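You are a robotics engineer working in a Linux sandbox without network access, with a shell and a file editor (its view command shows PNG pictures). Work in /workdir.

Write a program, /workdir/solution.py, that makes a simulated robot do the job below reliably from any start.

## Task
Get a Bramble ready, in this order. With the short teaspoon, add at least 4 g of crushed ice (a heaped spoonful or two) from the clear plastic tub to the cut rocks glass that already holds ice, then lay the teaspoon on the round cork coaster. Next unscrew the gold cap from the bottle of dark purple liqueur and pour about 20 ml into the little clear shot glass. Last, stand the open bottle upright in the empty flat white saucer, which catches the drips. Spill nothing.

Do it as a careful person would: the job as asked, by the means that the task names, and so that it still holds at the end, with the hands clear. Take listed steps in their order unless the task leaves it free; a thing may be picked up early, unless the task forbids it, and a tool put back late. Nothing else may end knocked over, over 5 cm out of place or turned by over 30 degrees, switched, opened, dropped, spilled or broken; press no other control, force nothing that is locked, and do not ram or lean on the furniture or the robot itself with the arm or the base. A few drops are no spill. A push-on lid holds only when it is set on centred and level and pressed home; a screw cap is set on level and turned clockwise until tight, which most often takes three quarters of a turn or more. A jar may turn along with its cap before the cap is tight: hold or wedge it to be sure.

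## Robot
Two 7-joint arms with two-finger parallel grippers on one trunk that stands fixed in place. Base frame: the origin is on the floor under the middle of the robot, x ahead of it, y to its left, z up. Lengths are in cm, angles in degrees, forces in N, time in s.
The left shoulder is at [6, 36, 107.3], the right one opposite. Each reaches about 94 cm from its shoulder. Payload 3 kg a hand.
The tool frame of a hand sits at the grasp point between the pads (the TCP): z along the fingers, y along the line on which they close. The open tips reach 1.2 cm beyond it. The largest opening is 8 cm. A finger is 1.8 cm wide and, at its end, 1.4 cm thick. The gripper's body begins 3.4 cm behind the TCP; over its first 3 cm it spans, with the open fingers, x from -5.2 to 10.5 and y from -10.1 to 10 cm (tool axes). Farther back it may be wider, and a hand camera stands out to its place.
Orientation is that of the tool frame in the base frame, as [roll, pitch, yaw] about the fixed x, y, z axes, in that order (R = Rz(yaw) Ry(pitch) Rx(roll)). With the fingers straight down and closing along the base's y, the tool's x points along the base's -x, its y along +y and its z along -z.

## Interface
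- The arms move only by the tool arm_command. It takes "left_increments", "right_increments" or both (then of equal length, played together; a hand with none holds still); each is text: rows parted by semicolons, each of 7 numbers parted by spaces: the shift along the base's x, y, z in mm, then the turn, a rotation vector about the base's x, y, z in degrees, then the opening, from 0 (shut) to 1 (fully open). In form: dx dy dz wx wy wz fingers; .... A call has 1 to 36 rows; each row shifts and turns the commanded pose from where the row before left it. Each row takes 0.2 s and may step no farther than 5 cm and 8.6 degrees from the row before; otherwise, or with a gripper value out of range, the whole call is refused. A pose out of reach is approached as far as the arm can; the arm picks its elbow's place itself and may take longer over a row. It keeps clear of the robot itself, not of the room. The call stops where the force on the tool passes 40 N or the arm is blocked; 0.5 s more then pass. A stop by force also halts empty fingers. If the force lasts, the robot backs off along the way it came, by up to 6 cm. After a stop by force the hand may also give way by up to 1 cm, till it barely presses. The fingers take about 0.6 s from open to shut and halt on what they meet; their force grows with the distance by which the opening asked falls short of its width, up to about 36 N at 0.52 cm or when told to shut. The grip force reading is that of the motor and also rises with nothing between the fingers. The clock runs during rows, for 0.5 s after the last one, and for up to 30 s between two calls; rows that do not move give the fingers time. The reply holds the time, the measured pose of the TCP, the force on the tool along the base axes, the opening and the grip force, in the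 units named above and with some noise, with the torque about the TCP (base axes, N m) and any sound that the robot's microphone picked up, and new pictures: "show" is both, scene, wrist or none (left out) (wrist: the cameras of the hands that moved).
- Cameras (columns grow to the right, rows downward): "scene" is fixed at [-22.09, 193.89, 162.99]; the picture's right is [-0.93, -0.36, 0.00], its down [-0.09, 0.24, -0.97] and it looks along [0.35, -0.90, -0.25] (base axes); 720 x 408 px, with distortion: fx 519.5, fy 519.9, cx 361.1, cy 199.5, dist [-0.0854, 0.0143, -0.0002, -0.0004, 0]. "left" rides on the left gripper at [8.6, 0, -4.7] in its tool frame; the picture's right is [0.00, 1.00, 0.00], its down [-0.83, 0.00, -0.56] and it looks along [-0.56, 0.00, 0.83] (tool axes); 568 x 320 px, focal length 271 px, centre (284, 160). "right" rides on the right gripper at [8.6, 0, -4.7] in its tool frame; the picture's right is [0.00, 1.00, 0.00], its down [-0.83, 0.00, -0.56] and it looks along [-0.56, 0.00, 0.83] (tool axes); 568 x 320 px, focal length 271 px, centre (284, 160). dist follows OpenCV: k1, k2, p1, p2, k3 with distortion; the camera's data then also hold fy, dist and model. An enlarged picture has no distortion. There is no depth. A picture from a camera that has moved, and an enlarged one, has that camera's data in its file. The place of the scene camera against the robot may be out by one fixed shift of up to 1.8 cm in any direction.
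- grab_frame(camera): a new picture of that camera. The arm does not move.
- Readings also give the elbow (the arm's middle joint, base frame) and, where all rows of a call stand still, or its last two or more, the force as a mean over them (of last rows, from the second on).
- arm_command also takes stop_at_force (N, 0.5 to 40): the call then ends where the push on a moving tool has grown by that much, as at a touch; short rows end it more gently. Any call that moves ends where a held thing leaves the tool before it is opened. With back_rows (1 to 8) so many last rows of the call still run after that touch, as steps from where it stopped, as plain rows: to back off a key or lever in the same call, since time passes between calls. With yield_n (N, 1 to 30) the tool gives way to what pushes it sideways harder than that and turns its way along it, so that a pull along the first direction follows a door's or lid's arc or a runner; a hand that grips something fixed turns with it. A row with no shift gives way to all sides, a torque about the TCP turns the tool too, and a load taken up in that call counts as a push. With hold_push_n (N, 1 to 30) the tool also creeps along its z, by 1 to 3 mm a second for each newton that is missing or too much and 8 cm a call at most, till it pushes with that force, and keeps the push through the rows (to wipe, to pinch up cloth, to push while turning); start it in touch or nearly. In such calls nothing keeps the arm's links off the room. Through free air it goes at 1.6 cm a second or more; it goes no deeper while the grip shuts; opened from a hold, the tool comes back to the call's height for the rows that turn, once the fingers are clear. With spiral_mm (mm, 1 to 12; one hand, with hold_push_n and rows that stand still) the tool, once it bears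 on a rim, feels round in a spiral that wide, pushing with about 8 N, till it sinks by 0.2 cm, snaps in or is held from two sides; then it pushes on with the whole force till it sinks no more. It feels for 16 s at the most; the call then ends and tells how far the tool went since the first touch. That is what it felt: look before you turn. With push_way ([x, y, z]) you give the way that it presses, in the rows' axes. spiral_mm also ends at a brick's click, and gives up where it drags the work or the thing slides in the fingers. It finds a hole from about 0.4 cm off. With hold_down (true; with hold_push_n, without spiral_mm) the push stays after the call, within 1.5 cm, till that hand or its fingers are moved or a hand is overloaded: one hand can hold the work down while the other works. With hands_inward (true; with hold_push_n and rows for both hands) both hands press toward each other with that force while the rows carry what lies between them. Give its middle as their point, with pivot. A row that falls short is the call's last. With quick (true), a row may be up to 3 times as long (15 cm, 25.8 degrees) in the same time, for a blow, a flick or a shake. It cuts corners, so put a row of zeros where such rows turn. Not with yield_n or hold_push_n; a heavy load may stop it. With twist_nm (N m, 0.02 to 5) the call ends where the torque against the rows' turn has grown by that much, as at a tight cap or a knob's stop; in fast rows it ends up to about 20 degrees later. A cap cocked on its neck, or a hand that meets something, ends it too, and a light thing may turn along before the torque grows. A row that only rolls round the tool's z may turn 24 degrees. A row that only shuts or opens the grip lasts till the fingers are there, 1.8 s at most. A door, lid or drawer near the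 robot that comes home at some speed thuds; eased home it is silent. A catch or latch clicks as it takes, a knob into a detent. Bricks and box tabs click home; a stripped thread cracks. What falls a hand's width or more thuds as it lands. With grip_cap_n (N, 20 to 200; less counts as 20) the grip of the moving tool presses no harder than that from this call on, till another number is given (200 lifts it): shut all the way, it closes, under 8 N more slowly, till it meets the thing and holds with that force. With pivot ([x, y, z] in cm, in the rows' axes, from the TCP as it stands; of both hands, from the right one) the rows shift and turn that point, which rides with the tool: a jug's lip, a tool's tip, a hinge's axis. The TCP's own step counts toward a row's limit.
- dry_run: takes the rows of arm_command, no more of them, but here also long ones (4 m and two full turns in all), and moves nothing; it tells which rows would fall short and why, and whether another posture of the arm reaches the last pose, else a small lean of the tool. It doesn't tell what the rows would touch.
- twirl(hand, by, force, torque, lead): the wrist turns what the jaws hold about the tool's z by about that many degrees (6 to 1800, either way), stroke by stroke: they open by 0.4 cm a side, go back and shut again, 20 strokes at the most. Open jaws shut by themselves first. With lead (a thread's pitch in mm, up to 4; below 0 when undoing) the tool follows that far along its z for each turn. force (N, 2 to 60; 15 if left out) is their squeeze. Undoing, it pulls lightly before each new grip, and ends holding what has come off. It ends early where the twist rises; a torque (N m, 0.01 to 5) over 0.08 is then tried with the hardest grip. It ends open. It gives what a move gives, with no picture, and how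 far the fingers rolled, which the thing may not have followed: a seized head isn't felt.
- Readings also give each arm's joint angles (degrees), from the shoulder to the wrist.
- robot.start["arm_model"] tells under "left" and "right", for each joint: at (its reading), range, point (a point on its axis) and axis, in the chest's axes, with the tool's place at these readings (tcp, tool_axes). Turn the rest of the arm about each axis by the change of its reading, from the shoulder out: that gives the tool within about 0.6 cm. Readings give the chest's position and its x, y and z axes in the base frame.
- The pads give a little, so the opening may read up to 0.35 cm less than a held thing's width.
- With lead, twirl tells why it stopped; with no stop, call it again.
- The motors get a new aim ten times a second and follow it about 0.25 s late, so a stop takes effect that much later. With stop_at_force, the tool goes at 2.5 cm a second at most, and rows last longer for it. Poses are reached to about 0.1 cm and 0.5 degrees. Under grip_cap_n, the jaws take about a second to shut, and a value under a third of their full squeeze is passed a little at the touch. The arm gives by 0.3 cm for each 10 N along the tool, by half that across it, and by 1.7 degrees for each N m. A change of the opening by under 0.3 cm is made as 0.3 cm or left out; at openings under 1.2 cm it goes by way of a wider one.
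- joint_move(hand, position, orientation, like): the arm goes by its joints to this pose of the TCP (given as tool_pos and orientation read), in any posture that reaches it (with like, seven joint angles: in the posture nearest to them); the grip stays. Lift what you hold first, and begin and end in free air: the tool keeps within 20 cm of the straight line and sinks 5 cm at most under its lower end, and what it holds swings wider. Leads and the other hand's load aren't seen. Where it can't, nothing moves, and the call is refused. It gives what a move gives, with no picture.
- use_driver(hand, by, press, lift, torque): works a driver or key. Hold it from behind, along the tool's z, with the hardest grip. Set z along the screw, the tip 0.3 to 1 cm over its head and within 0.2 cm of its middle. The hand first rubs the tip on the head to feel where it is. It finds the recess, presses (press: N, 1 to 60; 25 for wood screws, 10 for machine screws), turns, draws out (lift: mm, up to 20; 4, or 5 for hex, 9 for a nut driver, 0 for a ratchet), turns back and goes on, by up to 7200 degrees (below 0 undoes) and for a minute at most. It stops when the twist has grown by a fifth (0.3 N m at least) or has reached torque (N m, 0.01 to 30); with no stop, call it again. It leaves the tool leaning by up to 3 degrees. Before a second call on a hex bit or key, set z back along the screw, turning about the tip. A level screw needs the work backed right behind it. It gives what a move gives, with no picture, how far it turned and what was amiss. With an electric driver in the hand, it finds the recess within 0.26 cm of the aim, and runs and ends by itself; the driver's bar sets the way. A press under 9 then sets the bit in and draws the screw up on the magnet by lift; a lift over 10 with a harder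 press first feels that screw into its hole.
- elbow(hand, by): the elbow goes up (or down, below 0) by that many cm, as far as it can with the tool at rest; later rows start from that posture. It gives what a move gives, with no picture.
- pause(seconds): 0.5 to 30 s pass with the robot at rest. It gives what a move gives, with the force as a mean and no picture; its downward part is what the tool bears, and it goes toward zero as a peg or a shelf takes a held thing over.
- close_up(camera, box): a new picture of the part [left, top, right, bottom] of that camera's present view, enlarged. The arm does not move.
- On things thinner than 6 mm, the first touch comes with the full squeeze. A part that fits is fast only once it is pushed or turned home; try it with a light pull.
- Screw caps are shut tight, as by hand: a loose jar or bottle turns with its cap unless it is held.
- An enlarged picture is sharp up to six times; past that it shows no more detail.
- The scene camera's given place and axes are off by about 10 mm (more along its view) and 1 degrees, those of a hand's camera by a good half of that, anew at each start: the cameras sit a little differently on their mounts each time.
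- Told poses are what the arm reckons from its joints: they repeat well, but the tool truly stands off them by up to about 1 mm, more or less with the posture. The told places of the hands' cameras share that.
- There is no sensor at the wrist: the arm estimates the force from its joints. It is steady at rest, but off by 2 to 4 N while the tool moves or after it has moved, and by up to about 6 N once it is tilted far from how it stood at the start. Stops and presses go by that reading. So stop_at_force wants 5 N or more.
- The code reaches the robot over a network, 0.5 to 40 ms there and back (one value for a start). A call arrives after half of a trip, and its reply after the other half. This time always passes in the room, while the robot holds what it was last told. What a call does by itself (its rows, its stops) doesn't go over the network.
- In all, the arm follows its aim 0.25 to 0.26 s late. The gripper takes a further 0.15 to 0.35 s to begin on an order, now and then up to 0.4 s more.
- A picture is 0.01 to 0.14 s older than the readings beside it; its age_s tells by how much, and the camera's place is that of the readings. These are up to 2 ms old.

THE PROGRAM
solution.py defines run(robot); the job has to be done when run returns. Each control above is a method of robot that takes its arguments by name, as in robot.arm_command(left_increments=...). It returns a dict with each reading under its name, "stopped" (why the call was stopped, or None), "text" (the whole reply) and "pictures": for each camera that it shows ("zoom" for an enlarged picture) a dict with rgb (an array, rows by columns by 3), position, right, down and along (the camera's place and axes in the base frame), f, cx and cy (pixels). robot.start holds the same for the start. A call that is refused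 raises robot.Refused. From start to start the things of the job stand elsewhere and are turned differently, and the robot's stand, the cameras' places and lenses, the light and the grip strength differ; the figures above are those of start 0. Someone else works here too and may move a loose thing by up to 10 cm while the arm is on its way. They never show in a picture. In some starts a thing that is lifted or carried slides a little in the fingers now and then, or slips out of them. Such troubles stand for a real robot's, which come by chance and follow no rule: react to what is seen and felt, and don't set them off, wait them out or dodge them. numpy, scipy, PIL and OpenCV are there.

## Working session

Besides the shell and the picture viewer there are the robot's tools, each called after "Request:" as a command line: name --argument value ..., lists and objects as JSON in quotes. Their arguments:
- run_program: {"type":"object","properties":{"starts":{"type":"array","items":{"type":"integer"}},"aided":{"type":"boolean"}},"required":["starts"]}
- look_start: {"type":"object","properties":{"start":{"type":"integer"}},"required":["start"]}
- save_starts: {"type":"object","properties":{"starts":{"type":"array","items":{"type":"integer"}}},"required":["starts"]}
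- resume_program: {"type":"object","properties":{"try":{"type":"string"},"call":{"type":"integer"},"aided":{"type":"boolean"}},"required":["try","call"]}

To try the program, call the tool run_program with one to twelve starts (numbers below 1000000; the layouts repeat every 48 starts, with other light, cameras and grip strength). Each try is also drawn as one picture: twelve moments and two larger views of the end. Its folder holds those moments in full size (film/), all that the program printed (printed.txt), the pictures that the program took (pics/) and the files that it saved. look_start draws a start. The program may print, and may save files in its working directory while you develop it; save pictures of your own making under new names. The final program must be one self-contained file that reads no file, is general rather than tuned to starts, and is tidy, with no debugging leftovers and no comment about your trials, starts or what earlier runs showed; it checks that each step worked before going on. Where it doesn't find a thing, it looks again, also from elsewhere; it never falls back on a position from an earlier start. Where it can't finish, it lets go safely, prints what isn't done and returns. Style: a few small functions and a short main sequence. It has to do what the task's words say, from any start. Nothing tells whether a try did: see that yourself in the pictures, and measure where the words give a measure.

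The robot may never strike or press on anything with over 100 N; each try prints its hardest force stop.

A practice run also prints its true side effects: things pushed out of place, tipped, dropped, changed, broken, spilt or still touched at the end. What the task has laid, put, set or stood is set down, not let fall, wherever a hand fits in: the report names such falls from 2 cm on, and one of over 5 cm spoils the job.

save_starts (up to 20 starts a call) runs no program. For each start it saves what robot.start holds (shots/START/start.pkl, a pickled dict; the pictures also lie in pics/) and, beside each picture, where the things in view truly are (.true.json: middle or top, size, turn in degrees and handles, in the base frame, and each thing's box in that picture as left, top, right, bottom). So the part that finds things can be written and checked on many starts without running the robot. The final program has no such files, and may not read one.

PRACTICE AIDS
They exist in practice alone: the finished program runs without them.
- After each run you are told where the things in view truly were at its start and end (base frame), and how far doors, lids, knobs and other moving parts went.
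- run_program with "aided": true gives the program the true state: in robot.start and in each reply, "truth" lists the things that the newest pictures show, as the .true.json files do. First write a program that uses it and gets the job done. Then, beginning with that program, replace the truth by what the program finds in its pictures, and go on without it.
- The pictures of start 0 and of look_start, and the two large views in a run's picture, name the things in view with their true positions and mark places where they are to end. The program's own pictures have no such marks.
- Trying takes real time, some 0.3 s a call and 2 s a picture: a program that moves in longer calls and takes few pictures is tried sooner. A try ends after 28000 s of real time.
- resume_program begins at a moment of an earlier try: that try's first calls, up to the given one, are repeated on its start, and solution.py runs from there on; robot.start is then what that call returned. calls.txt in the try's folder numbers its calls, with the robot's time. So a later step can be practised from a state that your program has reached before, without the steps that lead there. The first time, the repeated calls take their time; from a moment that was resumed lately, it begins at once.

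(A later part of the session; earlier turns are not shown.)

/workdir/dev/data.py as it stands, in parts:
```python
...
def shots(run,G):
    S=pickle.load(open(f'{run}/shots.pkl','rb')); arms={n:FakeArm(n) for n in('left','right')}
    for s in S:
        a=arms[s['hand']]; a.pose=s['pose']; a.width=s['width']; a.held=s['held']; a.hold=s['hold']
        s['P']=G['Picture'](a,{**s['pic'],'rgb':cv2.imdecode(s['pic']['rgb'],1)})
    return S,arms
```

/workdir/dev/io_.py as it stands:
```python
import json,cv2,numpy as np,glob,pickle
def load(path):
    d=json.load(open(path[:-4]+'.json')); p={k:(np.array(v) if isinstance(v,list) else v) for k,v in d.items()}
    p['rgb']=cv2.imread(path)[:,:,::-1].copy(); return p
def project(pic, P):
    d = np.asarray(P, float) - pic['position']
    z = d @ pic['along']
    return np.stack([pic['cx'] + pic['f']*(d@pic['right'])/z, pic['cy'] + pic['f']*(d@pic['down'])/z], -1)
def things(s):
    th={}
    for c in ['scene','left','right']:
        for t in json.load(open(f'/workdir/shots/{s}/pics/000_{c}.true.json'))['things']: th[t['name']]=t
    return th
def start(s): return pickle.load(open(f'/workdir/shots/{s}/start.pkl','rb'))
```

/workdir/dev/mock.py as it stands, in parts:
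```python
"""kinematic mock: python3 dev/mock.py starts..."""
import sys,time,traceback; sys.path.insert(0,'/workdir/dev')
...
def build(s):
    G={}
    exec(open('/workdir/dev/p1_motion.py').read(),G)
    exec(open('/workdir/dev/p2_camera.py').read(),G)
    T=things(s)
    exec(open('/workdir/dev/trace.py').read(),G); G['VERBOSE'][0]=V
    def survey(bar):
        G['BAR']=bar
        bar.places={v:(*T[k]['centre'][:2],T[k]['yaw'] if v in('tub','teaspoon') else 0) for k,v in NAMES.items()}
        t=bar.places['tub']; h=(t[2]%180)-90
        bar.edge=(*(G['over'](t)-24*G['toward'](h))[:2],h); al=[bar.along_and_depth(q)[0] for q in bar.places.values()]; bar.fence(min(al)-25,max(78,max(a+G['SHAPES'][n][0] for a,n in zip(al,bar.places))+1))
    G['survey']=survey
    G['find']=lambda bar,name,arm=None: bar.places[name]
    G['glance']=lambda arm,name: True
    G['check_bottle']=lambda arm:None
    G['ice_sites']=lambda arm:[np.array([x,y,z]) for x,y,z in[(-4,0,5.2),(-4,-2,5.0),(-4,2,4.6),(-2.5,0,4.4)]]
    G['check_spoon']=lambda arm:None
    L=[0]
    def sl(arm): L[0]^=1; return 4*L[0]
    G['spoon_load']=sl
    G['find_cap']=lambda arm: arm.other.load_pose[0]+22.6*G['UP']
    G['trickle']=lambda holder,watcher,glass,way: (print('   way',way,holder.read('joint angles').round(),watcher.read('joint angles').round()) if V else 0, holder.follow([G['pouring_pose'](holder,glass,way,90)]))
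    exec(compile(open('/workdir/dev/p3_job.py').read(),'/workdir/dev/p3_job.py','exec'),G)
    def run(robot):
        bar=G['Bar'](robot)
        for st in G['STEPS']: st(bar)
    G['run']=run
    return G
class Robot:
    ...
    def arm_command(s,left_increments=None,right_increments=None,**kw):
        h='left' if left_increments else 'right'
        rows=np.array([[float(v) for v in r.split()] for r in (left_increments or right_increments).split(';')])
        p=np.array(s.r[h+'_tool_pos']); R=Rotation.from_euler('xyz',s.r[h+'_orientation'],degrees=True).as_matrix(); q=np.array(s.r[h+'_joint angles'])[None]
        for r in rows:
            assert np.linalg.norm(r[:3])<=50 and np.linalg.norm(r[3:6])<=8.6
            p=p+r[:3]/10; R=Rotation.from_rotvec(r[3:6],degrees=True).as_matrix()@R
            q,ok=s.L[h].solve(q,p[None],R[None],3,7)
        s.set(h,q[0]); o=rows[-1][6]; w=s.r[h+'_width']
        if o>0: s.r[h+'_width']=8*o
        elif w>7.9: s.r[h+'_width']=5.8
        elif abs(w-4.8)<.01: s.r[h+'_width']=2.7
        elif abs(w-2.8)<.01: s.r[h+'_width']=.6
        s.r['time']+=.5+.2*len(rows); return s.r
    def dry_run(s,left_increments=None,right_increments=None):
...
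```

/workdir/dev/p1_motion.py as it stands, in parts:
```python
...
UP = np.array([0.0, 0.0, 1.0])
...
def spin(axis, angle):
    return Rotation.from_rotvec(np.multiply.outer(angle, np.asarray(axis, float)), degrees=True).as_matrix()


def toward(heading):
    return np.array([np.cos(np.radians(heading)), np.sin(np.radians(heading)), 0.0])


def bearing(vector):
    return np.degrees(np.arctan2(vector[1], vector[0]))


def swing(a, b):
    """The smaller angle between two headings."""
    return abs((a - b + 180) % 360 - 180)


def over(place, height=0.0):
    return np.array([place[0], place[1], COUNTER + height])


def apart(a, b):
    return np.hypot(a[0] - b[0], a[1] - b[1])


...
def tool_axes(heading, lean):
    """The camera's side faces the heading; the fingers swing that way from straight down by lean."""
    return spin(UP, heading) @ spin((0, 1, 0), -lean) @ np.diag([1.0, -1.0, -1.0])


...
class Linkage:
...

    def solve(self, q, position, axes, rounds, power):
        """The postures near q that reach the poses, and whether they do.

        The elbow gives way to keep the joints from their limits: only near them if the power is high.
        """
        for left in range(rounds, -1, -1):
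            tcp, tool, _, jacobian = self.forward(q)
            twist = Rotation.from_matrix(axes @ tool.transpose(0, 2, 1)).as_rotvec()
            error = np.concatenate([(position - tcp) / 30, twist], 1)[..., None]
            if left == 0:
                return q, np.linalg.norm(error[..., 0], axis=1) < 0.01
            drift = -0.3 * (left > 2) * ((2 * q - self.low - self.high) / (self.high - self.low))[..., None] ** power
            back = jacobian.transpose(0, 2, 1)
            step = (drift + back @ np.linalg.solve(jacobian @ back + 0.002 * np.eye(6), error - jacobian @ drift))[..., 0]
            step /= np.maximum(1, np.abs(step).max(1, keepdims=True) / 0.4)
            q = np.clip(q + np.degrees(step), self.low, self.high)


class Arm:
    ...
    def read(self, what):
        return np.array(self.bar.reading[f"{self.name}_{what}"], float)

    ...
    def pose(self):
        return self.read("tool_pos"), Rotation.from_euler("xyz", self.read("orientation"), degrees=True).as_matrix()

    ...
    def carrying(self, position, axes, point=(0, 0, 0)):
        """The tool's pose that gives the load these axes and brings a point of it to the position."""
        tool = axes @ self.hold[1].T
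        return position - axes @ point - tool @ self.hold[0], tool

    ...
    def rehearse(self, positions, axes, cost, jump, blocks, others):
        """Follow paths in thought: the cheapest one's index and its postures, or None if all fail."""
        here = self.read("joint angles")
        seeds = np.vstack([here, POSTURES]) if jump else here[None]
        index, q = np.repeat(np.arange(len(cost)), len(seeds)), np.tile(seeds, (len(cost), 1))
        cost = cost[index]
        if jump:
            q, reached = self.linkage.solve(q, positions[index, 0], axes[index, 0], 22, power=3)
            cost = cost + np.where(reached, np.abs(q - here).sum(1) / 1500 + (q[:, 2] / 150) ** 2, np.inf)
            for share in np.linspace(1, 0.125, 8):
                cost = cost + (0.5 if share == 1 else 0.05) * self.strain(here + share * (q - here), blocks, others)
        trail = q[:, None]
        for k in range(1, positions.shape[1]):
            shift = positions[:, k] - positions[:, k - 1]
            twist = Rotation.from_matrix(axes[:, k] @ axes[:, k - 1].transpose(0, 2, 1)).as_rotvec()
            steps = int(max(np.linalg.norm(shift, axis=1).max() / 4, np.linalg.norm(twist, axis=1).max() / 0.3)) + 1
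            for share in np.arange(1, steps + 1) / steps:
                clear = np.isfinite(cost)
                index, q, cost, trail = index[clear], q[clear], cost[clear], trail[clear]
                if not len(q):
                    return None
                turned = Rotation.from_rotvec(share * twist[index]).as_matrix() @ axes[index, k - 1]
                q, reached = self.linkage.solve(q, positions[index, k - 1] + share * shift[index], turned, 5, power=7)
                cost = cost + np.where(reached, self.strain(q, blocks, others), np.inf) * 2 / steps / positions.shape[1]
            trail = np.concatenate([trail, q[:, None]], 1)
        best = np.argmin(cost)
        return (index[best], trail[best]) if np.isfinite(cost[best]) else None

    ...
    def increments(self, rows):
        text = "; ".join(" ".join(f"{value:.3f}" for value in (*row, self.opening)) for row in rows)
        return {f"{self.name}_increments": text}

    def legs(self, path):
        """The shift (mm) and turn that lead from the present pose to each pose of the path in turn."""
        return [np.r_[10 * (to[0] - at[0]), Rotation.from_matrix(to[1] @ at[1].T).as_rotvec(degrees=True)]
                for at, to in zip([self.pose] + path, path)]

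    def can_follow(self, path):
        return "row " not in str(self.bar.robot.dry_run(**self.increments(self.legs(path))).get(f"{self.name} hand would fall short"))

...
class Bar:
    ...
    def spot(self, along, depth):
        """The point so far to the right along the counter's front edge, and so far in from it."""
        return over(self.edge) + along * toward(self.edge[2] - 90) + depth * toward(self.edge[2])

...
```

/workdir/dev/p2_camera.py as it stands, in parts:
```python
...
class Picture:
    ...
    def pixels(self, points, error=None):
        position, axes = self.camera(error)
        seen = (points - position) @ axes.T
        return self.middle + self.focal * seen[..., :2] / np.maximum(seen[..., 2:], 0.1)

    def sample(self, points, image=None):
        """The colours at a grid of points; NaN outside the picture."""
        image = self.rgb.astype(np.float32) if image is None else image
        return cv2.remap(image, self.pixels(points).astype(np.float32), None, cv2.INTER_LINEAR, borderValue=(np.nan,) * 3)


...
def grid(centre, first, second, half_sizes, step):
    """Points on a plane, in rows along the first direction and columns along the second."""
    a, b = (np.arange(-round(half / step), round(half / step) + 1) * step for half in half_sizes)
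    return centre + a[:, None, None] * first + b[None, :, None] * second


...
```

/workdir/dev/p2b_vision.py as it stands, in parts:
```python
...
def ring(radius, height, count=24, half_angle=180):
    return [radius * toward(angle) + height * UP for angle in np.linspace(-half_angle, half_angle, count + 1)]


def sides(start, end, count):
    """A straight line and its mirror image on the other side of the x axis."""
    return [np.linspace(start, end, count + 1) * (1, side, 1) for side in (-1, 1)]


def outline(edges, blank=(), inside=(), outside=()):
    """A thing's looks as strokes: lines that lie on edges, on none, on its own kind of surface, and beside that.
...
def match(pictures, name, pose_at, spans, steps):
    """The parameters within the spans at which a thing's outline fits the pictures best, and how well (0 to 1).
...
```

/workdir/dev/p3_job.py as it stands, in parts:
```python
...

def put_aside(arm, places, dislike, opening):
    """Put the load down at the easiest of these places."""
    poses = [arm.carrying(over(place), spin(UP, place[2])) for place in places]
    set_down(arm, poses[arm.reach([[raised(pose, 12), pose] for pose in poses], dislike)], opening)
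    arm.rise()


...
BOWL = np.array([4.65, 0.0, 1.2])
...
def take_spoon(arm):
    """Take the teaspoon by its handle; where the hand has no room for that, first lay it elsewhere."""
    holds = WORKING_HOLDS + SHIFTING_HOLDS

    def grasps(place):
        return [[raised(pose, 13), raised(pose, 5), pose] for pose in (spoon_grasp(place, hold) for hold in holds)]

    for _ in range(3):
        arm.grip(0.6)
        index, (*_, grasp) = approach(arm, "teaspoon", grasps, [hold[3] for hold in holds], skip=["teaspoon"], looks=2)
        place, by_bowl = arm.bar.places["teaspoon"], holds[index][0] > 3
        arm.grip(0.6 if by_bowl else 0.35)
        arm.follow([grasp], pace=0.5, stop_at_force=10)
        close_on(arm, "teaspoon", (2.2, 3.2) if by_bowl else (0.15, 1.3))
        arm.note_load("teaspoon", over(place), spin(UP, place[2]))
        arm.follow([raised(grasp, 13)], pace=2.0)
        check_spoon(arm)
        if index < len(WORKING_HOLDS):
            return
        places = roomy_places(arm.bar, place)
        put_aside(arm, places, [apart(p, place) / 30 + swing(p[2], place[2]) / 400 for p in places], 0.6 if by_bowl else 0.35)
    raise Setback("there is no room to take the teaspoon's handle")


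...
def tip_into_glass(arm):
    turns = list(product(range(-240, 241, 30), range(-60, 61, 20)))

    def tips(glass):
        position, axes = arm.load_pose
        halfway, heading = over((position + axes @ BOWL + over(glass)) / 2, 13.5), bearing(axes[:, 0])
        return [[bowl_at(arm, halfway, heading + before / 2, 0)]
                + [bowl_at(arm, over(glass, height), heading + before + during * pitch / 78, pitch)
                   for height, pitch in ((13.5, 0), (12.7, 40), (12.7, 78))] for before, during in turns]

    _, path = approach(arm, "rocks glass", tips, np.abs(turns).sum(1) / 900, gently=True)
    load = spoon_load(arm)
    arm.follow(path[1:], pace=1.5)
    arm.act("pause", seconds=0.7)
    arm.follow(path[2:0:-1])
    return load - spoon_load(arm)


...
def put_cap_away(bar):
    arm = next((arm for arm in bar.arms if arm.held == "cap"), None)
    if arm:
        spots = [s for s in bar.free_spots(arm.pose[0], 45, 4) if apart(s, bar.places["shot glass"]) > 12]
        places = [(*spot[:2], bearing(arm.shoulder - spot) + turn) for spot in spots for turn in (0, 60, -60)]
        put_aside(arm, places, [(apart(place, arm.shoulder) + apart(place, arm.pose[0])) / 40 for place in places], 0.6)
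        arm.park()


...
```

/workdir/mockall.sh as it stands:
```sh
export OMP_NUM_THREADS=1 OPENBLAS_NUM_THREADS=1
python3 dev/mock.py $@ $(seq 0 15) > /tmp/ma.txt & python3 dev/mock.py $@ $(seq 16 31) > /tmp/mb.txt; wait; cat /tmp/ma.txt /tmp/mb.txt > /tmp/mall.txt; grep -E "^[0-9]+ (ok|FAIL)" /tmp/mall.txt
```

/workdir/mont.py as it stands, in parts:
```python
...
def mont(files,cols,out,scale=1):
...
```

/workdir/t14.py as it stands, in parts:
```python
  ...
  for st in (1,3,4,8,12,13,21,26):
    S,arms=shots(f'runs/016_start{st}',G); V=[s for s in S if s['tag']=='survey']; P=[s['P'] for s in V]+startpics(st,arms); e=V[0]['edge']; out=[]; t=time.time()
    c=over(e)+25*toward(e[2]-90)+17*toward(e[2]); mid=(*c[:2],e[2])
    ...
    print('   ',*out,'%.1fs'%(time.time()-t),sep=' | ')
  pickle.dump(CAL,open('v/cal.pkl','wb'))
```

```bash
cd /workdir; python3 - <<'E'
p='dev/p1_motion.py'; s=open(p).read()
s=s.replace('''    def solve(self, q, position, axes, rounds, power):
        """The postures near q that reach the poses, and whether they do.

        The elbow gives way to keep the joints from their limits: only near them if the power is high.
        """''','''    def solve(self, q, position, axes, rounds, ease=0.0):
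        """The postures near q that reach the poses, and whether they do. With ease, joints shun their limits."""''')
s=s.replace("drift = -0.3 * (left > 2) * ((2 * q - self.low - self.high) / (self.high - self.low))[..., None] ** power","drift = -ease * (left > 2) * ((2 * q - self.low - self.high) / (self.high - self.low))[..., None] ** 3")
s=s.replace("22, power=3)","22, ease=0.3)").replace("turned, 5, power=7)","turned, 4)")
s=s.replace('''        return "row " not in str(self.bar.robot.dry_run(**self.increments(self.legs(path))).get(f"{self.name} hand would fall short"))''',
'''        count = 36 // len(path)
        reply = self.bar.robot.dry_run(**self.increments(np.repeat(self.legs(path), count, axis=0) / count))
        return "row " not in str(reply.get(f"{self.name} hand would fall short"))''')
open(p,'w').write(s)
p='dev/mock.py'; s=open(p).read()
s=s.replace("R[None],3,7)","R[None],3)")
open(p,'w').write(s)
E
time bash mockall.sh | tr '\n' ';'
```

```text
0 ok 207 cpu 8;1 FAIL Setback('the right arm has no clear way') ['stand_bottle:332', 'carry_bottle:237', 'glide:358'];2 ok 205 cpu 9;3 ok 233 cpu 10;4 FAIL Setback('the left arm did not get there: it fell short') ['add_ice:167', 'tip_into_glass:154', 'follow:317'];5 ok 206 cpu 9;6 ok 235 cpu 11;7 ok 213 cpu 9;8 FAIL Setback('the left arm has no clear way') ['put_cap_away:280', 'put_aside:55', 'reach:343'];9 ok 235 cpu 11;10 ok 236 cpu 12;11 ok 213 cpu 12;12 ok 238 cpu 13;13 ok 207 cpu 12;14 ok 205 cpu 11;15 ok 234 cpu 12;16 FAIL Setback('the left arm did not get there: it fell short') ['add_ice:167', 'tip_into_glass:152', 'follow:317'];17 ok 230 cpu 14;18 FAIL Setback('the left arm did not get there: it fell short') ['add_ice:167', 'tip_into_glass:152', 'follow:317'];19 ok 205 cpu 10;20 ok 206 cpu 9;21 FAIL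 Setback('the left arm did not get there: it fell short') ['add_ice:167', 'tip_into_glass:154', 'follow:317'];22 ok 211 cpu 10;23 ok 205 cpu 8;24 ok 206 cpu 8;25 ok 207 cpu 8;26 ok 232 cpu 11;27 ok 208 cpu 9;28 ok 205 cpu 8;29 ok 208 cpu 8;30 ok 209 cpu 9;31 ok 207 cpu 14;
real	2m41.329s
user	4m52.434s
sys	0m2.711s
```

```bash
cd /workdir; python3 - <<'E'
p='dev/p3_job.py'; s=open(p).read()
s=s.replace('''    turns = list(product(range(-240, 241, 30), range(-60, 61, 20)))

    def tips(glass):
        position, axes = arm.load_pose
        halfway, heading = over((position + axes @ BOWL + over(glass)) / 2, 13.5), bearing(axes[:, 0])
''','''    turns = list(product(range(-240, 241, 30), range(-60, 61, 20)))
    position, axes = arm.load_pose

    def tips(glass):
        halfway, heading = over((position + axes @ BOWL + over(glass)) / 2, 13.5), bearing(axes[:, 0])
''')
open(p,'w').write(s)
E
export OMP_NUM_THREADS=1; (python3 dev/mock.py -v 1 4 16 | cut -c1-230 > /tmp/a.txt &  python3 dev/mock.py -v 8 18 21 | cut -c1-230 > /tmp/b.txt; wait); grep -B12 "FAIL Set" /tmp/a.txt /tmp/b.txt -h; grep -h " ok " /tmp/a.txt /tmp/b.txt
```

```text
  plan park left 0/3 end [ 40.4  60.1 132. ] q [-24. -22.  -8. 104.  -3.  97.   3.] ease [35.8 42.7 57.1 69.7  4.4] cpu 0.0
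  plan park left 0/3 end [ 40.4  60.1 132. ] q [-24. -22.  -8. 104.  -3.  97.   3.] ease [35.8 42.7 57.1 69.7  4.4] cpu 0.0
  plan plan_pour right 105/336 end [ 59.7 -18.1 101.3] q [ 25.   7.  -5. 119.  -8.  55. 100.] ease [ 2.1  4.3 54.5 19.5  4.6] cpu 0.5
  plan plan_pour left 22/116 end [ 63.4   2.6 104.4] q [  16.   32.    7.   80.   31.   86. -120.] ease [ 2.5 11.5  9.  56.7  3.2] cpu 0.9
  plan pour left 0/1 end [ 63.4   2.6 104.4] q [  16.   32.    7.   80.   31.   86. -120.] ease [ 2.5 11.5  8.9 56.7  3.2] cpu 0.0
   way (105, 0, 1.5) [ 18.   8.  -4. 120.  23.  55.  76.] [  16.   32.    7.   80.   31.   86. -120.]
  plan park left 0/3 end [ 40.4  60.1 132. ] q [-31. -21.  -3. 104.  -1.  97.   1.] ease [35.8 42.7 54.9 69.7  4.4] cpu 0.0
  plan FAILED carry_bottle right 102 [  0.8  16.5  -4.7 111.   77.8 104.3  50.5]
     n 8 finite 5 bad [0 0 0 3 0] e.g. [  1.1  -8.9  -5.3 155.5 164.   55.5   7.9] [ 6.5  7.4 57.5  0.   4.3]
     n 5 finite 5 bad [0 0 0 0 0] e.g. [ -2.4 -14.3  -7.2 154.1 148.2  51.5  18.2] [ 8.2 11.4 57.6 15.8  4.1]
     n 5 finite 2 bad [0 0 0 3 0] e.g. [ -3.2 -15.2  -6.3 154.5 160.8  48.6  10.7] [ 7.2 11.4 57.4  3.2  4. ]
     n 2 finite 0 bad [0 0 0 2 0] e.g. [ -5.6 -15.6  -3.8 154.4 160.7  48.2  11.6] [ 7.4 11.7 57.   3.3  4. ]
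1 FAIL Setback('the right arm has no clear way') ['stand_bottle:332', 'carry_bottle:237', 'glide:358']
--
  plan tip_into_glass right 59/119 end [ 48.1 -45.5 108.8] q [  14.  -24.  -42.  143.   42.   63. -113.] ease [ 0.9 13.4 57.8 30.8  4. ] cpu 0.5
  plan lay_spoon right 14/18 end [ 62.7 -12.1  92.1] q [ 29.  26.  -0. 105. -27.  60. -55.] ease [ 7.   3.6 44.7 54.3  3. ] cpu 0.5
  plan park right 0/3 end [ 40.4 -60.1 132. ] q [-24. -22.  -8. 104.  -3.  97.   3.] ease [22.7 42.7 56.8 69.7  4.4] cpu 0.1
  plan park left 0/3 end [ 40.4  60.1 132. ] q [-24. -22.  -8. 104.  -3.  97.   3.] ease [64.9 42.7 56.8 69.7  4.4] cpu 0.1
  plan take_bottle right 10/48 end [ 25.1 -52.6  99.3] q [-37.   7. -35. 144.  37. 115.  14.] ease [ 3.4  3.9 63.4 29.6  4.3] cpu 0.5
  plan carry_bottle right 56/102 end [51.2 -0.2 99.8] q [  9.  36.  10. 100.  65. 104.  43.] ease [ 3.7  3.9 52.9 29.5  4.4] cpu 0.3
  plan uncap left 5/12 end [ 51.   -0.  112.5] q [ 26.   3.  13. 107.  -1.  70.   9.] ease [23.3 26.   3.9 67.2  3.7] cpu 0.2
  plan FAILED put_aside left 216 [25.9  3.1 13.2 91.4 -0.7 85.6  9.2]
     n 27 finite 18 bad [0 0 0 9 0] e.g. [ 22.8  38.2  11.4  57.4  -7.   85.1 -57.1] [15.6 24.8  5.2 37.4  1.9]
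     n 18 finite 9 bad [0 0 0 0 9] e.g. [ 23.6  43.2  11.1  51.7  -7.6  85.7 -57.2] [13.7 22.8  4.4 31.7  1.6]
     n 9 finite 9 bad [0 0 0 0 0] e.g. [ 24.7  49.6  10.6  43.4  -8.1  87.5 -57.5] [11.9 20.9  3.5 23.4  1.1]
     n 9 finite 0 bad [0 0 0 0 9] e.g. [ 26.8  60.5   9.6  26.7  -8.4  92.9 -58.4] [10.1 18.8  1.5  6.7  0. ]
8 FAIL Setback('the left arm has no clear way') ['put_cap_away:280', 'put_aside:55', 'reach:343']
4 ok 236 cpu 11
16 ok 232 cpu 11
18 ok 207 cpu 11
21 ok 206 cpu 11
```

```bash
cd /workdir; python3 - <<'E'
p='dev/p1_motion.py'; s=open(p).read()
s=s.replace('''    def solve(self, q, position, axes, rounds, ease=0.0):
        """The postures near q that reach the poses, and whether they do. With ease, joints shun their limits."""''','''    def solve(self, q, position, axes, rounds, power):
        """The postures near q that reach the poses, and whether they do.

        The elbow gives way to keep the joints from their limits: only near them if the power is high.
        """''')
s=s.replace("drift = -ease * (left > 2) * ((2 * q - self.low - self.high) / (self.high - self.low))[..., None] ** 3","drift = -0.3 * (left > 2) * ((2 * q - self.low - self.high) / (self.high - self.low))[..., None] ** power")
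s=s.replace("22, ease=0.3)","22, power=3)").replace("turned, 4)","turned, 5, power=7)")
open(p,'w').write(s)
p='dev/mock.py'; s=open(p).read()
s=s.replace("R[None],3)","R[None],3,7)")
open(p,'w').write(s)
p='dev/p3_job.py'; s=open(p).read()
s=s.replace('''def put_aside(arm, places, dislike, opening):
    """Put the load down at the easiest of these places."""
    poses = [arm.carrying(over(place), spin(UP, place[2])) for place in places]
''','''def put_aside(arm, poses, dislike, opening):
    """Put the load down at the easiest of these poses of the tool."""
''')
s=s.replace('''        put_aside(arm, places, [apart(p, place) / 30 + swing(p[2], place[2]) / 400 for p in places], 0.6 if by_bowl else 0.35)''',
'''        put_aside(arm, [arm.carrying(over(p), spin(UP, p[2])) for p in places],
                  [apart(p, place) / 30 + swing(p[2], place[2]) / 400 for p in places], 0.6 if by_bowl else 0.35)''')
s=s.replace('''        places = [(*spot[:2], bearing(arm.shoulder - spot) + turn) for spot in spots for turn in (0, 60, -60)]
        put_aside(arm, places, [(apart(place, arm.shoulder) + apart(place, arm.pose[0])) / 40 for place in places], 0.6)''',
'''        options = list(product(spots, ((180, 0), (120, 0), (240, 0), (0, 20))))
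        put_aside(arm, [(over(spot, 1.5 + lean / 40), tool_axes(bearing(spot - arm.shoulder) + turn, lean)) for spot, (turn, lean) in options],
                  [(apart(spot, arm.shoulder) + apart(spot, arm.pose[0]) + lean) / 40 for spot, (_, lean) in options], 0.6)''')
open(p,'w').write(s)
E
time bash mockall.sh | tr '\n' ';'
```

```text
0 ok 207 cpu 9;1 FAIL Setback('the right arm has no clear way') ['stand_bottle:333', 'carry_bottle:237', 'glide:361'];2 ok 204 cpu 9;3 ok 232 cpu 10;4 ok 235 cpu 11;5 ok 204 cpu 13;6 ok 236 cpu 15;7 ok 211 cpu 10;8 FAIL Setback('the left arm has no clear way') ['put_cap_away:280', 'put_aside:54', 'reach:346'];9 ok 235 cpu 13;10 ok 237 cpu 12;11 ok 213 cpu 12;12 ok 238 cpu 12;13 ok 205 cpu 9;14 ok 204 cpu 8;15 ok 209 cpu 8;16 ok 233 cpu 11;17 ok 230 cpu 13;18 ok 208 cpu 11;19 ok 205 cpu 12;20 ok 206 cpu 12;21 ok 206 cpu 10;22 ok 208 cpu 9;23 ok 204 cpu 9;24 ok 205 cpu 9;25 ok 205 cpu 9;26 ok 231 cpu 13;27 ok 207 cpu 9;28 ok 204 cpu 8;29 ok 209 cpu 8;30 ok 209 cpu 8;31 ok 203 cpu 9;
real	2m50.096s
user	5m25.967s
sys	0m2.511s
```

```bash
cd /workdir; export OMP_NUM_THREADS=1; (python3 dev/mock.py -v 1 | cut -c1-230 > /tmp/a.txt &  python3 dev/mock.py -v 8 | cut -c1-230 > /tmp/b.txt; wait); grep -B18 "FAIL Set" /tmp/a.txt /tmp/b.txt -h
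```

```text
  plan park left 0/3 end [ 40.4  60.1 132. ] q [-24. -22.  -8. 104.  -3.  97.   3.] ease [36.  42.7 56.8 69.7  4.4] cpu 0.1
  plan park left 0/3 end [ 40.4  60.1 132. ] q [-24. -22.  -8. 104.  -3.  97.   3.] ease [36.  42.7 56.8 69.7  4.4] cpu 0.1
  plan take_bottle right 12/48 end [47.  -4.7 99.3] q [ 11.   8.   5. 143. 103.  80.  28.] ease [ 2.3  3.9 56.2 27.1  5.2] cpu 0.7
  plan carry_bottle right 16/1122 end [49.  -7.7 99.8] q [  8.   9.   4. 141.  99.  82.  30.] ease [ 2.1  3.9 56.1 30.3  5.4] cpu 1.3
  plan uncap left 3/12 end [ 49.   -7.4 112.5] q [ 35.   9.  11.  99.  -2.  72. -43.] ease [15.4 26.   4.6 62.3  3.3] cpu 0.2
  plan put_aside left 116/368 end [48.  10.6 91.5] q [ 26.   5.   5. 139.  -1.  37.   1.] ease [ 4.2  5.   6.9 35.2  4.1] cpu 1.2
  plan park left 0/3 end [ 40.4  60.1 132. ] q [-24. -22.  -8. 104.  -3.  97.   3.] ease [35.8 42.7 57.1 69.7  4.4] cpu 0.1
  plan park left 0/3 end [ 40.4  60.1 132. ] q [-24. -22.  -8. 104.  -3.  97.   3.] ease [35.8 42.7 57.1 69.7  4.4] cpu 0.1
  plan plan_pour right 105/336 end [ 59.7 -18.1 101.3] q [ 27.   7.  -7. 119.  -7.  55.  99.] ease [ 2.1  4.3 54.4 19.7  4.6] cpu 0.7
  plan plan_pour left 22/116 end [ 63.4   2.6 104.4] q [  15.   32.    7.   80.   31.   86. -120.] ease [ 2.5 11.5  9.  56.7  3.2] cpu 1.1
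  plan pour left 0/1 end [ 63.4   2.6 104.4] q [  15.   32.    7.   80.   31.   86. -120.] ease [ 2.5 11.5  8.9 56.7  3.2] cpu 0.1
   way (105, 0, 1.5) [ 18.   8.  -4. 120.  23.  55.  76.] [  16.   32.    7.   80.   31.   86. -120.]
  plan park left 0/3 end [ 40.4  60.1 132. ] q [-31. -21.  -3. 104.  -1.  97.   1.] ease [35.8 42.7 54.8 69.7  4.4] cpu 0.1
  plan FAILED carry_bottle right 102 [  2.5  16.5  -6.6 111.   78.1 104.7  50.4]
     n 8 finite 5 bad [0 0 0 3 0] e.g. [  3.5  -8.9  -7.7 155.5 164.   55.4   7.6] [ 6.5  7.4 57.7  0.   4.3]
     n 5 finite 5 bad [0 0 0 0 0] e.g. [  0.2 -14.3  -9.8 154.  148.2  51.2  17.7] [ 8.2 11.4 57.9 15.8  4.1]
     n 5 finite 2 bad [0 0 0 3 0] e.g. [ -0.6 -15.2  -9.  154.4 160.8  48.3  10.1] [ 7.2 11.4 57.8  3.2  4. ]
     n 2 finite 0 bad [0 0 0 2 0] e.g. [ -4.  -15.6  -5.4 154.3 160.7  48.   11.1] [ 7.4 11.7 57.2  3.3  4. ]
1 FAIL Setback('the right arm has no clear way') ['stand_bottle:333', 'carry_bottle:237', 'glide:361']
--
  plan park left 0/3 end [ 40.4  60.1 132. ] q [-24. -22.  -8. 104.  -3.  97.   3.] ease [64.9 42.7 54.4 69.7  4.4] cpu 0.1
  plan take_spoon right 3/46 end [ 48.4 -28.9  91.6] q [ 11.   7.  -1. 131.  -1.  66.  -2.] ease [ 0.3  3.1 57.  42.6  4.5] cpu 0.8
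  plan scoop right 3/24 end [ 66.1 -35.7 103.4] q [  9.  23.  -5.  91. -14.  86. -37.] ease [ 0.9 10.2 58.6 49.9  2.7] cpu 0.4
  plan tip_into_glass right 60/119 end [ 48.1 -45.5 108.8] q [  18.  -26.  -46.  143.   40.   62. -111.] ease [ 0.9 13.4 58.4 30.5  3.7] cpu 0.5
  plan scoop right 5/24 end [ 64.5 -34.6 103.4] q [  8.  16.   0. 102. -21.  77. -49.] ease [ 0.6  9.2 58.1 52.8  2.9] cpu 0.2
  plan tip_into_glass right 59/119 end [ 48.1 -45.5 108.8] q [  14.  -24.  -42.  143.   42.   63. -113.] ease [ 0.9 13.4 57.8 30.8  4. ] cpu 0.5
  plan lay_spoon right 14/18 end [ 62.7 -12.1  92.1] q [ 29.  26.  -0. 105. -27.  60. -55.] ease [ 7.   3.6 44.7 54.3  3. ] cpu 0.5
  plan park right 0/3 end [ 40.4 -60.1 132. ] q [-24. -22.  -8. 104.  -3.  97.   3.] ease [22.7 42.7 56.8 69.7  4.4] cpu 0.1
  plan park left 0/3 end [ 40.4  60.1 132. ] q [-24. -22.  -8. 104.  -3.  97.   3.] ease [64.9 42.7 56.8 69.7  4.4] cpu 0.1
  plan take_bottle right 10/48 end [ 25.1 -52.6  99.3] q [-37.   7. -35. 144.  37. 115.  14.] ease [ 3.4  3.9 63.4 29.6  4.3] cpu 0.5
  plan carry_bottle right 56/102 end [51.2 -0.2 99.8] q [  9.  36.  10. 100.  64. 104.  43.] ease [ 3.7  3.9 52.9 29.5  4.4] cpu 0.4
  plan uncap left 5/12 end [ 51.   -0.  112.5] q [ 26.   3.  13. 107.  -1.  70.   9.] ease [23.3 26.   3.9 67.2  3.7] cpu 0.2
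  plan FAILED put_aside left 288 [25.9  3.1 13.2 91.4 -0.7 85.6  9.2]
     n 27 finite 27 bad [0 0 0 0 0] e.g. [ 22.8  38.2  11.4  57.4  -7.   85.1 -57.1] [15.6 24.8  5.2 37.4  1.9]
     n 18 finite 9 bad [0 0 0 0 9] e.g. [ 23.7  43.2  11.   51.7  -7.6  85.7 -57.2] [13.7 22.8  4.4 31.7  1.6]
     n 9 finite 9 bad [0 0 0 0 0] e.g. [ 24.8  49.6  10.6  43.4  -8.   87.5 -57.5] [11.9 20.9  3.5 23.4  1.1]
     n 9 finite 0 bad [0 0 0 0 9] e.g. [ 26.9  60.5   9.3  26.7  -8.1  92.9 -58.4] [10.1 18.8  1.5  6.7  0. ]
8 FAIL Setback('the left arm has no clear way') ['put_cap_away:280', 'put_aside:54', 'reach:346']
```

```bash
cd /workdir; cat > t22.py <<'E'
from t14 import *
CAL=pickle.load(open('v/cal.pkl','rb')); ims=[]
for st in (1,3,4,8,12,13,21,26):
    S,arms=shots(f'runs/016_start{st}',G)
    for h in arms: arms[h].camera_error=CAL[st,h]
    V=[s for s in S if s['tag']=='survey' and s['hand']=='right']; e=V[0]['edge']
    c=over(e)+75*toward(e[2]-90)+18*toward(e[2])+1.5*UP
    im=np.nan_to_num(V[-1]['P'].sample(grid(c,-toward(e[2]),toward(e[2]-90),(22,35),.15))).astype(np.uint8)[...,::-1].copy()
    for a in range(50,111,10): cv2.putText(im,str(a),(int((a-40)/.15)-10,285),0,.4,(0,255,0)); cv2.line(im,(int((a-40)/.15),0),(int((a-40)/.15),270),(0,255,0))
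    for d in range(0,41,10): cv2.line(im,(0,int((40-d)/.15)),(470,int((40-d)/.15)),(0,255,0))
    cv2.putText(im,str(st),(4,20),0,.7,(0,255,255),2); ims.append(im)
mont(ims,3,'v/a.png')
E
python3 t22.py
```

```text
(no output)
```

View /workdir/v/a.png

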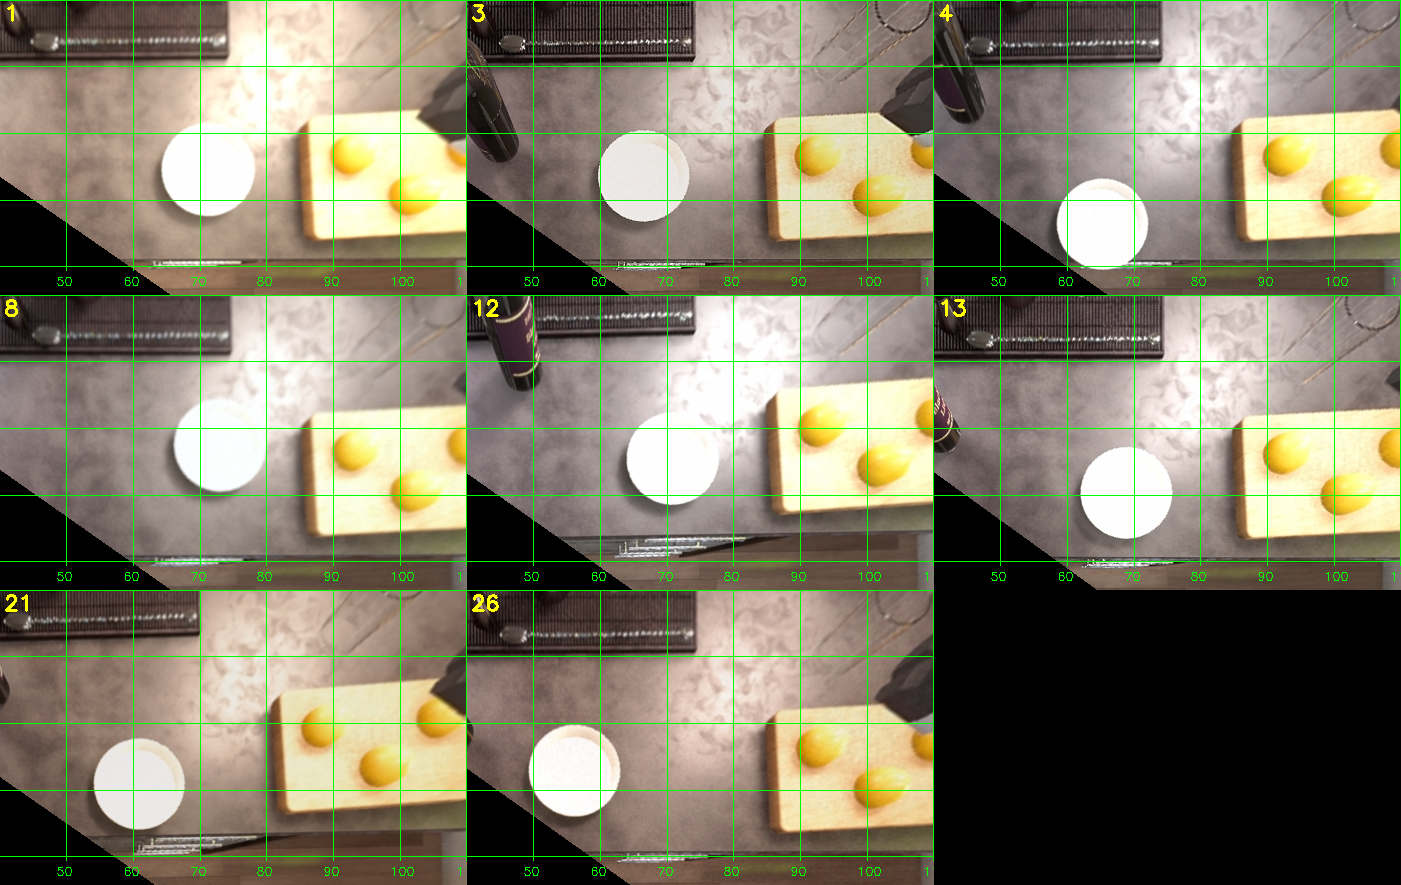

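```bash
cd /workdir; cat > t23.py <<'E'
from t14 import *
CAL=pickle.load(open('v/cal.pkl','rb')); ims=[]
OUTLINES['held spoon']=outline([[(4.7 + 2.3 * x, 1.45 * y, 1.1) for x, y, _ in ring(1, 0, 30, 160)], *sides((-1, 0.25, 1.0), (2, 0.2, 1.3), 4)])
SURFACES['held spoon']=busyness
def refit(P,name,pose,hold,spans,steps):
    p,R=pose; pos,axes=p+R@hold[0],R@hold[1]
    def pose_at(v,eye):
        turn=spin(R[:,1],v[:,2])
        return p+turn@(pos-p)+v[:,:1]*axes[:,0]+v[:,1:2]*R[:,1], turn@axes
    best,sc=match([P],name,pose_at,spans,steps)
    a,b=pose_at(best[None],0); return best,sc,a[0],b[0]
for st in (1,3,4,8,12,13,21,26):
    S,arms=shots(f'runs/016_start{st}',G)
    for h in arms: arms[h].camera_error=CAL[st,h]
    for s in [s for s in S if s['tag']=='check spoon' and s['width']<1][:3]:
        P=s['P']; t=time.time(); best,sc,pos,axes=refit(P,'held spoon',s['pose'],s['hold'],(2,.4,24),(.2,.2,4)); t=time.time()-t
        T=s['truth']['teaspoon']
        print(st,s['time'],best,'%.2f'%sc,'centre err',axes.T@(pos+axes@[0,0,.7]-T['centre']),'tilt %.0f true %.0f'%(np.degrees(np.arccos(axes[2,2])),T['tilt']),'%.2fs'%t)
        im=P.rgb[...,::-1].copy()
        for x,y in P.pixels(pos+OUTLINES['held spoon'][:3].T@axes.T): cv2.circle(im,(int(x+.5),int(y+.5)),1,(0,255,0),-1)
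        ims.append(im[::-1,::-1][:,180:390].copy())
mont(ims,7,'v/a.png',1.1)
E
python3 t23.py
```

```text
1 54.5 [ -0.42   0.16 -23.56] 0.57 centre err [-0.69  0.    0.19] tilt 24 true 6 0.19s
1 83.8 [ 0.58  0.   -8.89] 0.55 centre err [ 0.45  0.05 -0.34] tilt 9 true 13 0.18s
1 113.8 [ 0.64  0.38 -6.67] 0.46 centre err [ 0.53 -0.28 -0.18] tilt 7 true 13 0.19s
3 72.5 [ 0.11  0.13 -2.22] 0.66 centre err [ 0.09 -0.17 -0.11] tilt 2 true 3 0.15s
3 99.4 [ 0.64  0.24 -5.78] 0.59 centre err [ 0.53 -0.25 -0.13] tilt 6 true 3 0.15s
3 125.9 [ 0.53  0.22 -4.89] 0.57 centre err [ 0.43 -0.2  -0.13] tilt 5 true 3 0.15s
4 79.0 [ 0.09  0.16 -1.78] 0.68 centre err [ 0.06 -0.29 -0.09] tilt 2 true 2 0.14s
8 48.0 [-0.71 -0.51  0.44] 0.54 centre err [-0.7   0.53 -0.01] tilt 0 true 1 0.16s
8 74.7 [-0.69 -0.53 -2.67] 0.48 centre err [-0.64  0.49 -0.03] tilt 3 true 6 0.16s
8 101.7 [-0.87 -0.51 -5.33] 0.55 centre err [-0.67  0.5   0.06] tilt 5 true 4 0.16s
12 47.6 [-2.13  0.   26.22] 0.47 centre err [-2.46  0.05 -0.61] tilt 26 true 2 0.11s
12 79.1 [  0.62  -0.09 -11.11] 0.53 centre err [ 0.39  0.1  -0.24] tilt 11 true 13 0.11s
12 107.8 [ 0.53  0.18 -4.89] 0.44 centre err [0.38 0.09 0.36] tilt 5 true 89 0.11s
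13 44.4 [-0.04  0.   -0.44] 0.66 centre err [-0.08 -0.03 -0.01] tilt 1 true 0 0.11s
13 71.5 [  0.29   0.22 -19.11] 0.44 centre err [ 0.33 -0.18 -0.21] tilt 20 true 8 0.11s
21 43.8 [ 0.11 -0.31 -1.33] 0.69 centre err [ 0.07  0.26 -0.02] tilt 1 true 3 0.12s
21 74.7 [ 0.29 -0.31 -3.56] 0.48 centre err [ 0.3   0.29 -0.15] tilt 3 true 3 0.12s
21 100.4 [ 0.44 -0.38 -3.11] 0.50 centre err [ 0.41  0.28 -0.13] tilt 3 true 3 0.12s
26 45.2 [-2.18 -0.27 23.56] 0.38 centre err [-2.46 -0.25 -0.53] tilt 23 true 2 0.11s
26 75.7 [ 0.31 -0.22  0.  ] 0.62 centre err [ 0.28  0.28 -0.01] tilt 1 true 2 0.11s
26 105.4 [ 0.67 -0.31 -4.44] 0.60 centre err [ 0.56  0.25 -0.13] tilt 5 true 2 0.11s
```

View /workdir/v/a.png

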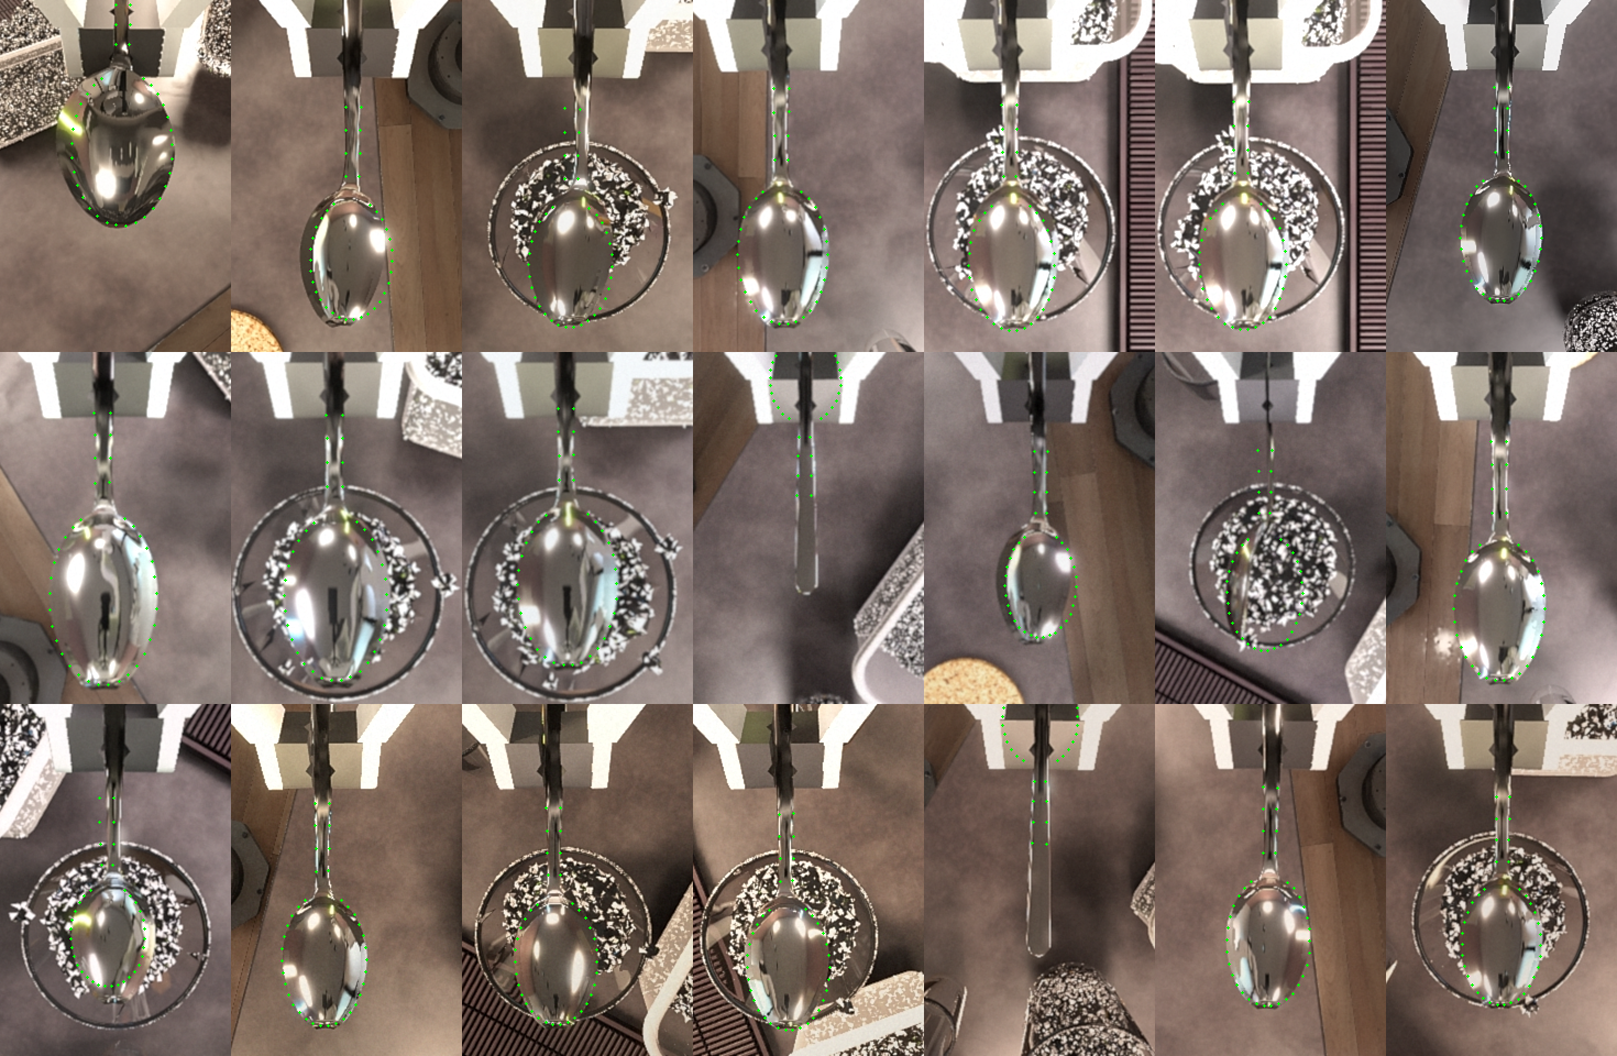

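```bash
cd /workdir; cat > t24.py <<'E'
from t14 import *
ERR=pickle.load(open('v/err.pkl','rb')); ims=[]
for st,h in ((3,'left'),(8,'right'),(13,'right'),(21,'left')):
    S,arms=shots(f'runs/016_start{st}',G); arms[h].camera_error=ERR[st,h]
    V=[s for s in S if s['tag']=='survey' and s['hand']==h]; s=V[1]; P=s['P']; k=4
    im=cv2.resize(P.rgb[...,::-1],None,fx=k,fy=k,interpolation=cv2.INTER_CUBIC); p,R=s['pose']
    for sg in(-1,1):
      for pts,col in (([(0.9,4*sg,z) for z in(1.2,.6,0,-.6,-1.2)],(0,255,0)),([(0.9,5.4*sg,z) for z in(1.2,.6,0,-.6,-1.2)],(0,0,255)),([(-0.9,4*sg,z) for z in(1.2,.6,0,-.6,-1.2)],(255,0,0))):
        for x,y in P.pixels(p+np.array(pts)@R.T): cv2.circle(im,(int((x+.5)*k),int((y+.5)*k)),3,col,-1)
    ims.append(np.hstack([im[210*k:,30*k:230*k],im[210*k:,340*k:540*k]]))
mont(ims,1,'v/a.png',.9)
E
python3 t24.py
```

```text
(no output)
```

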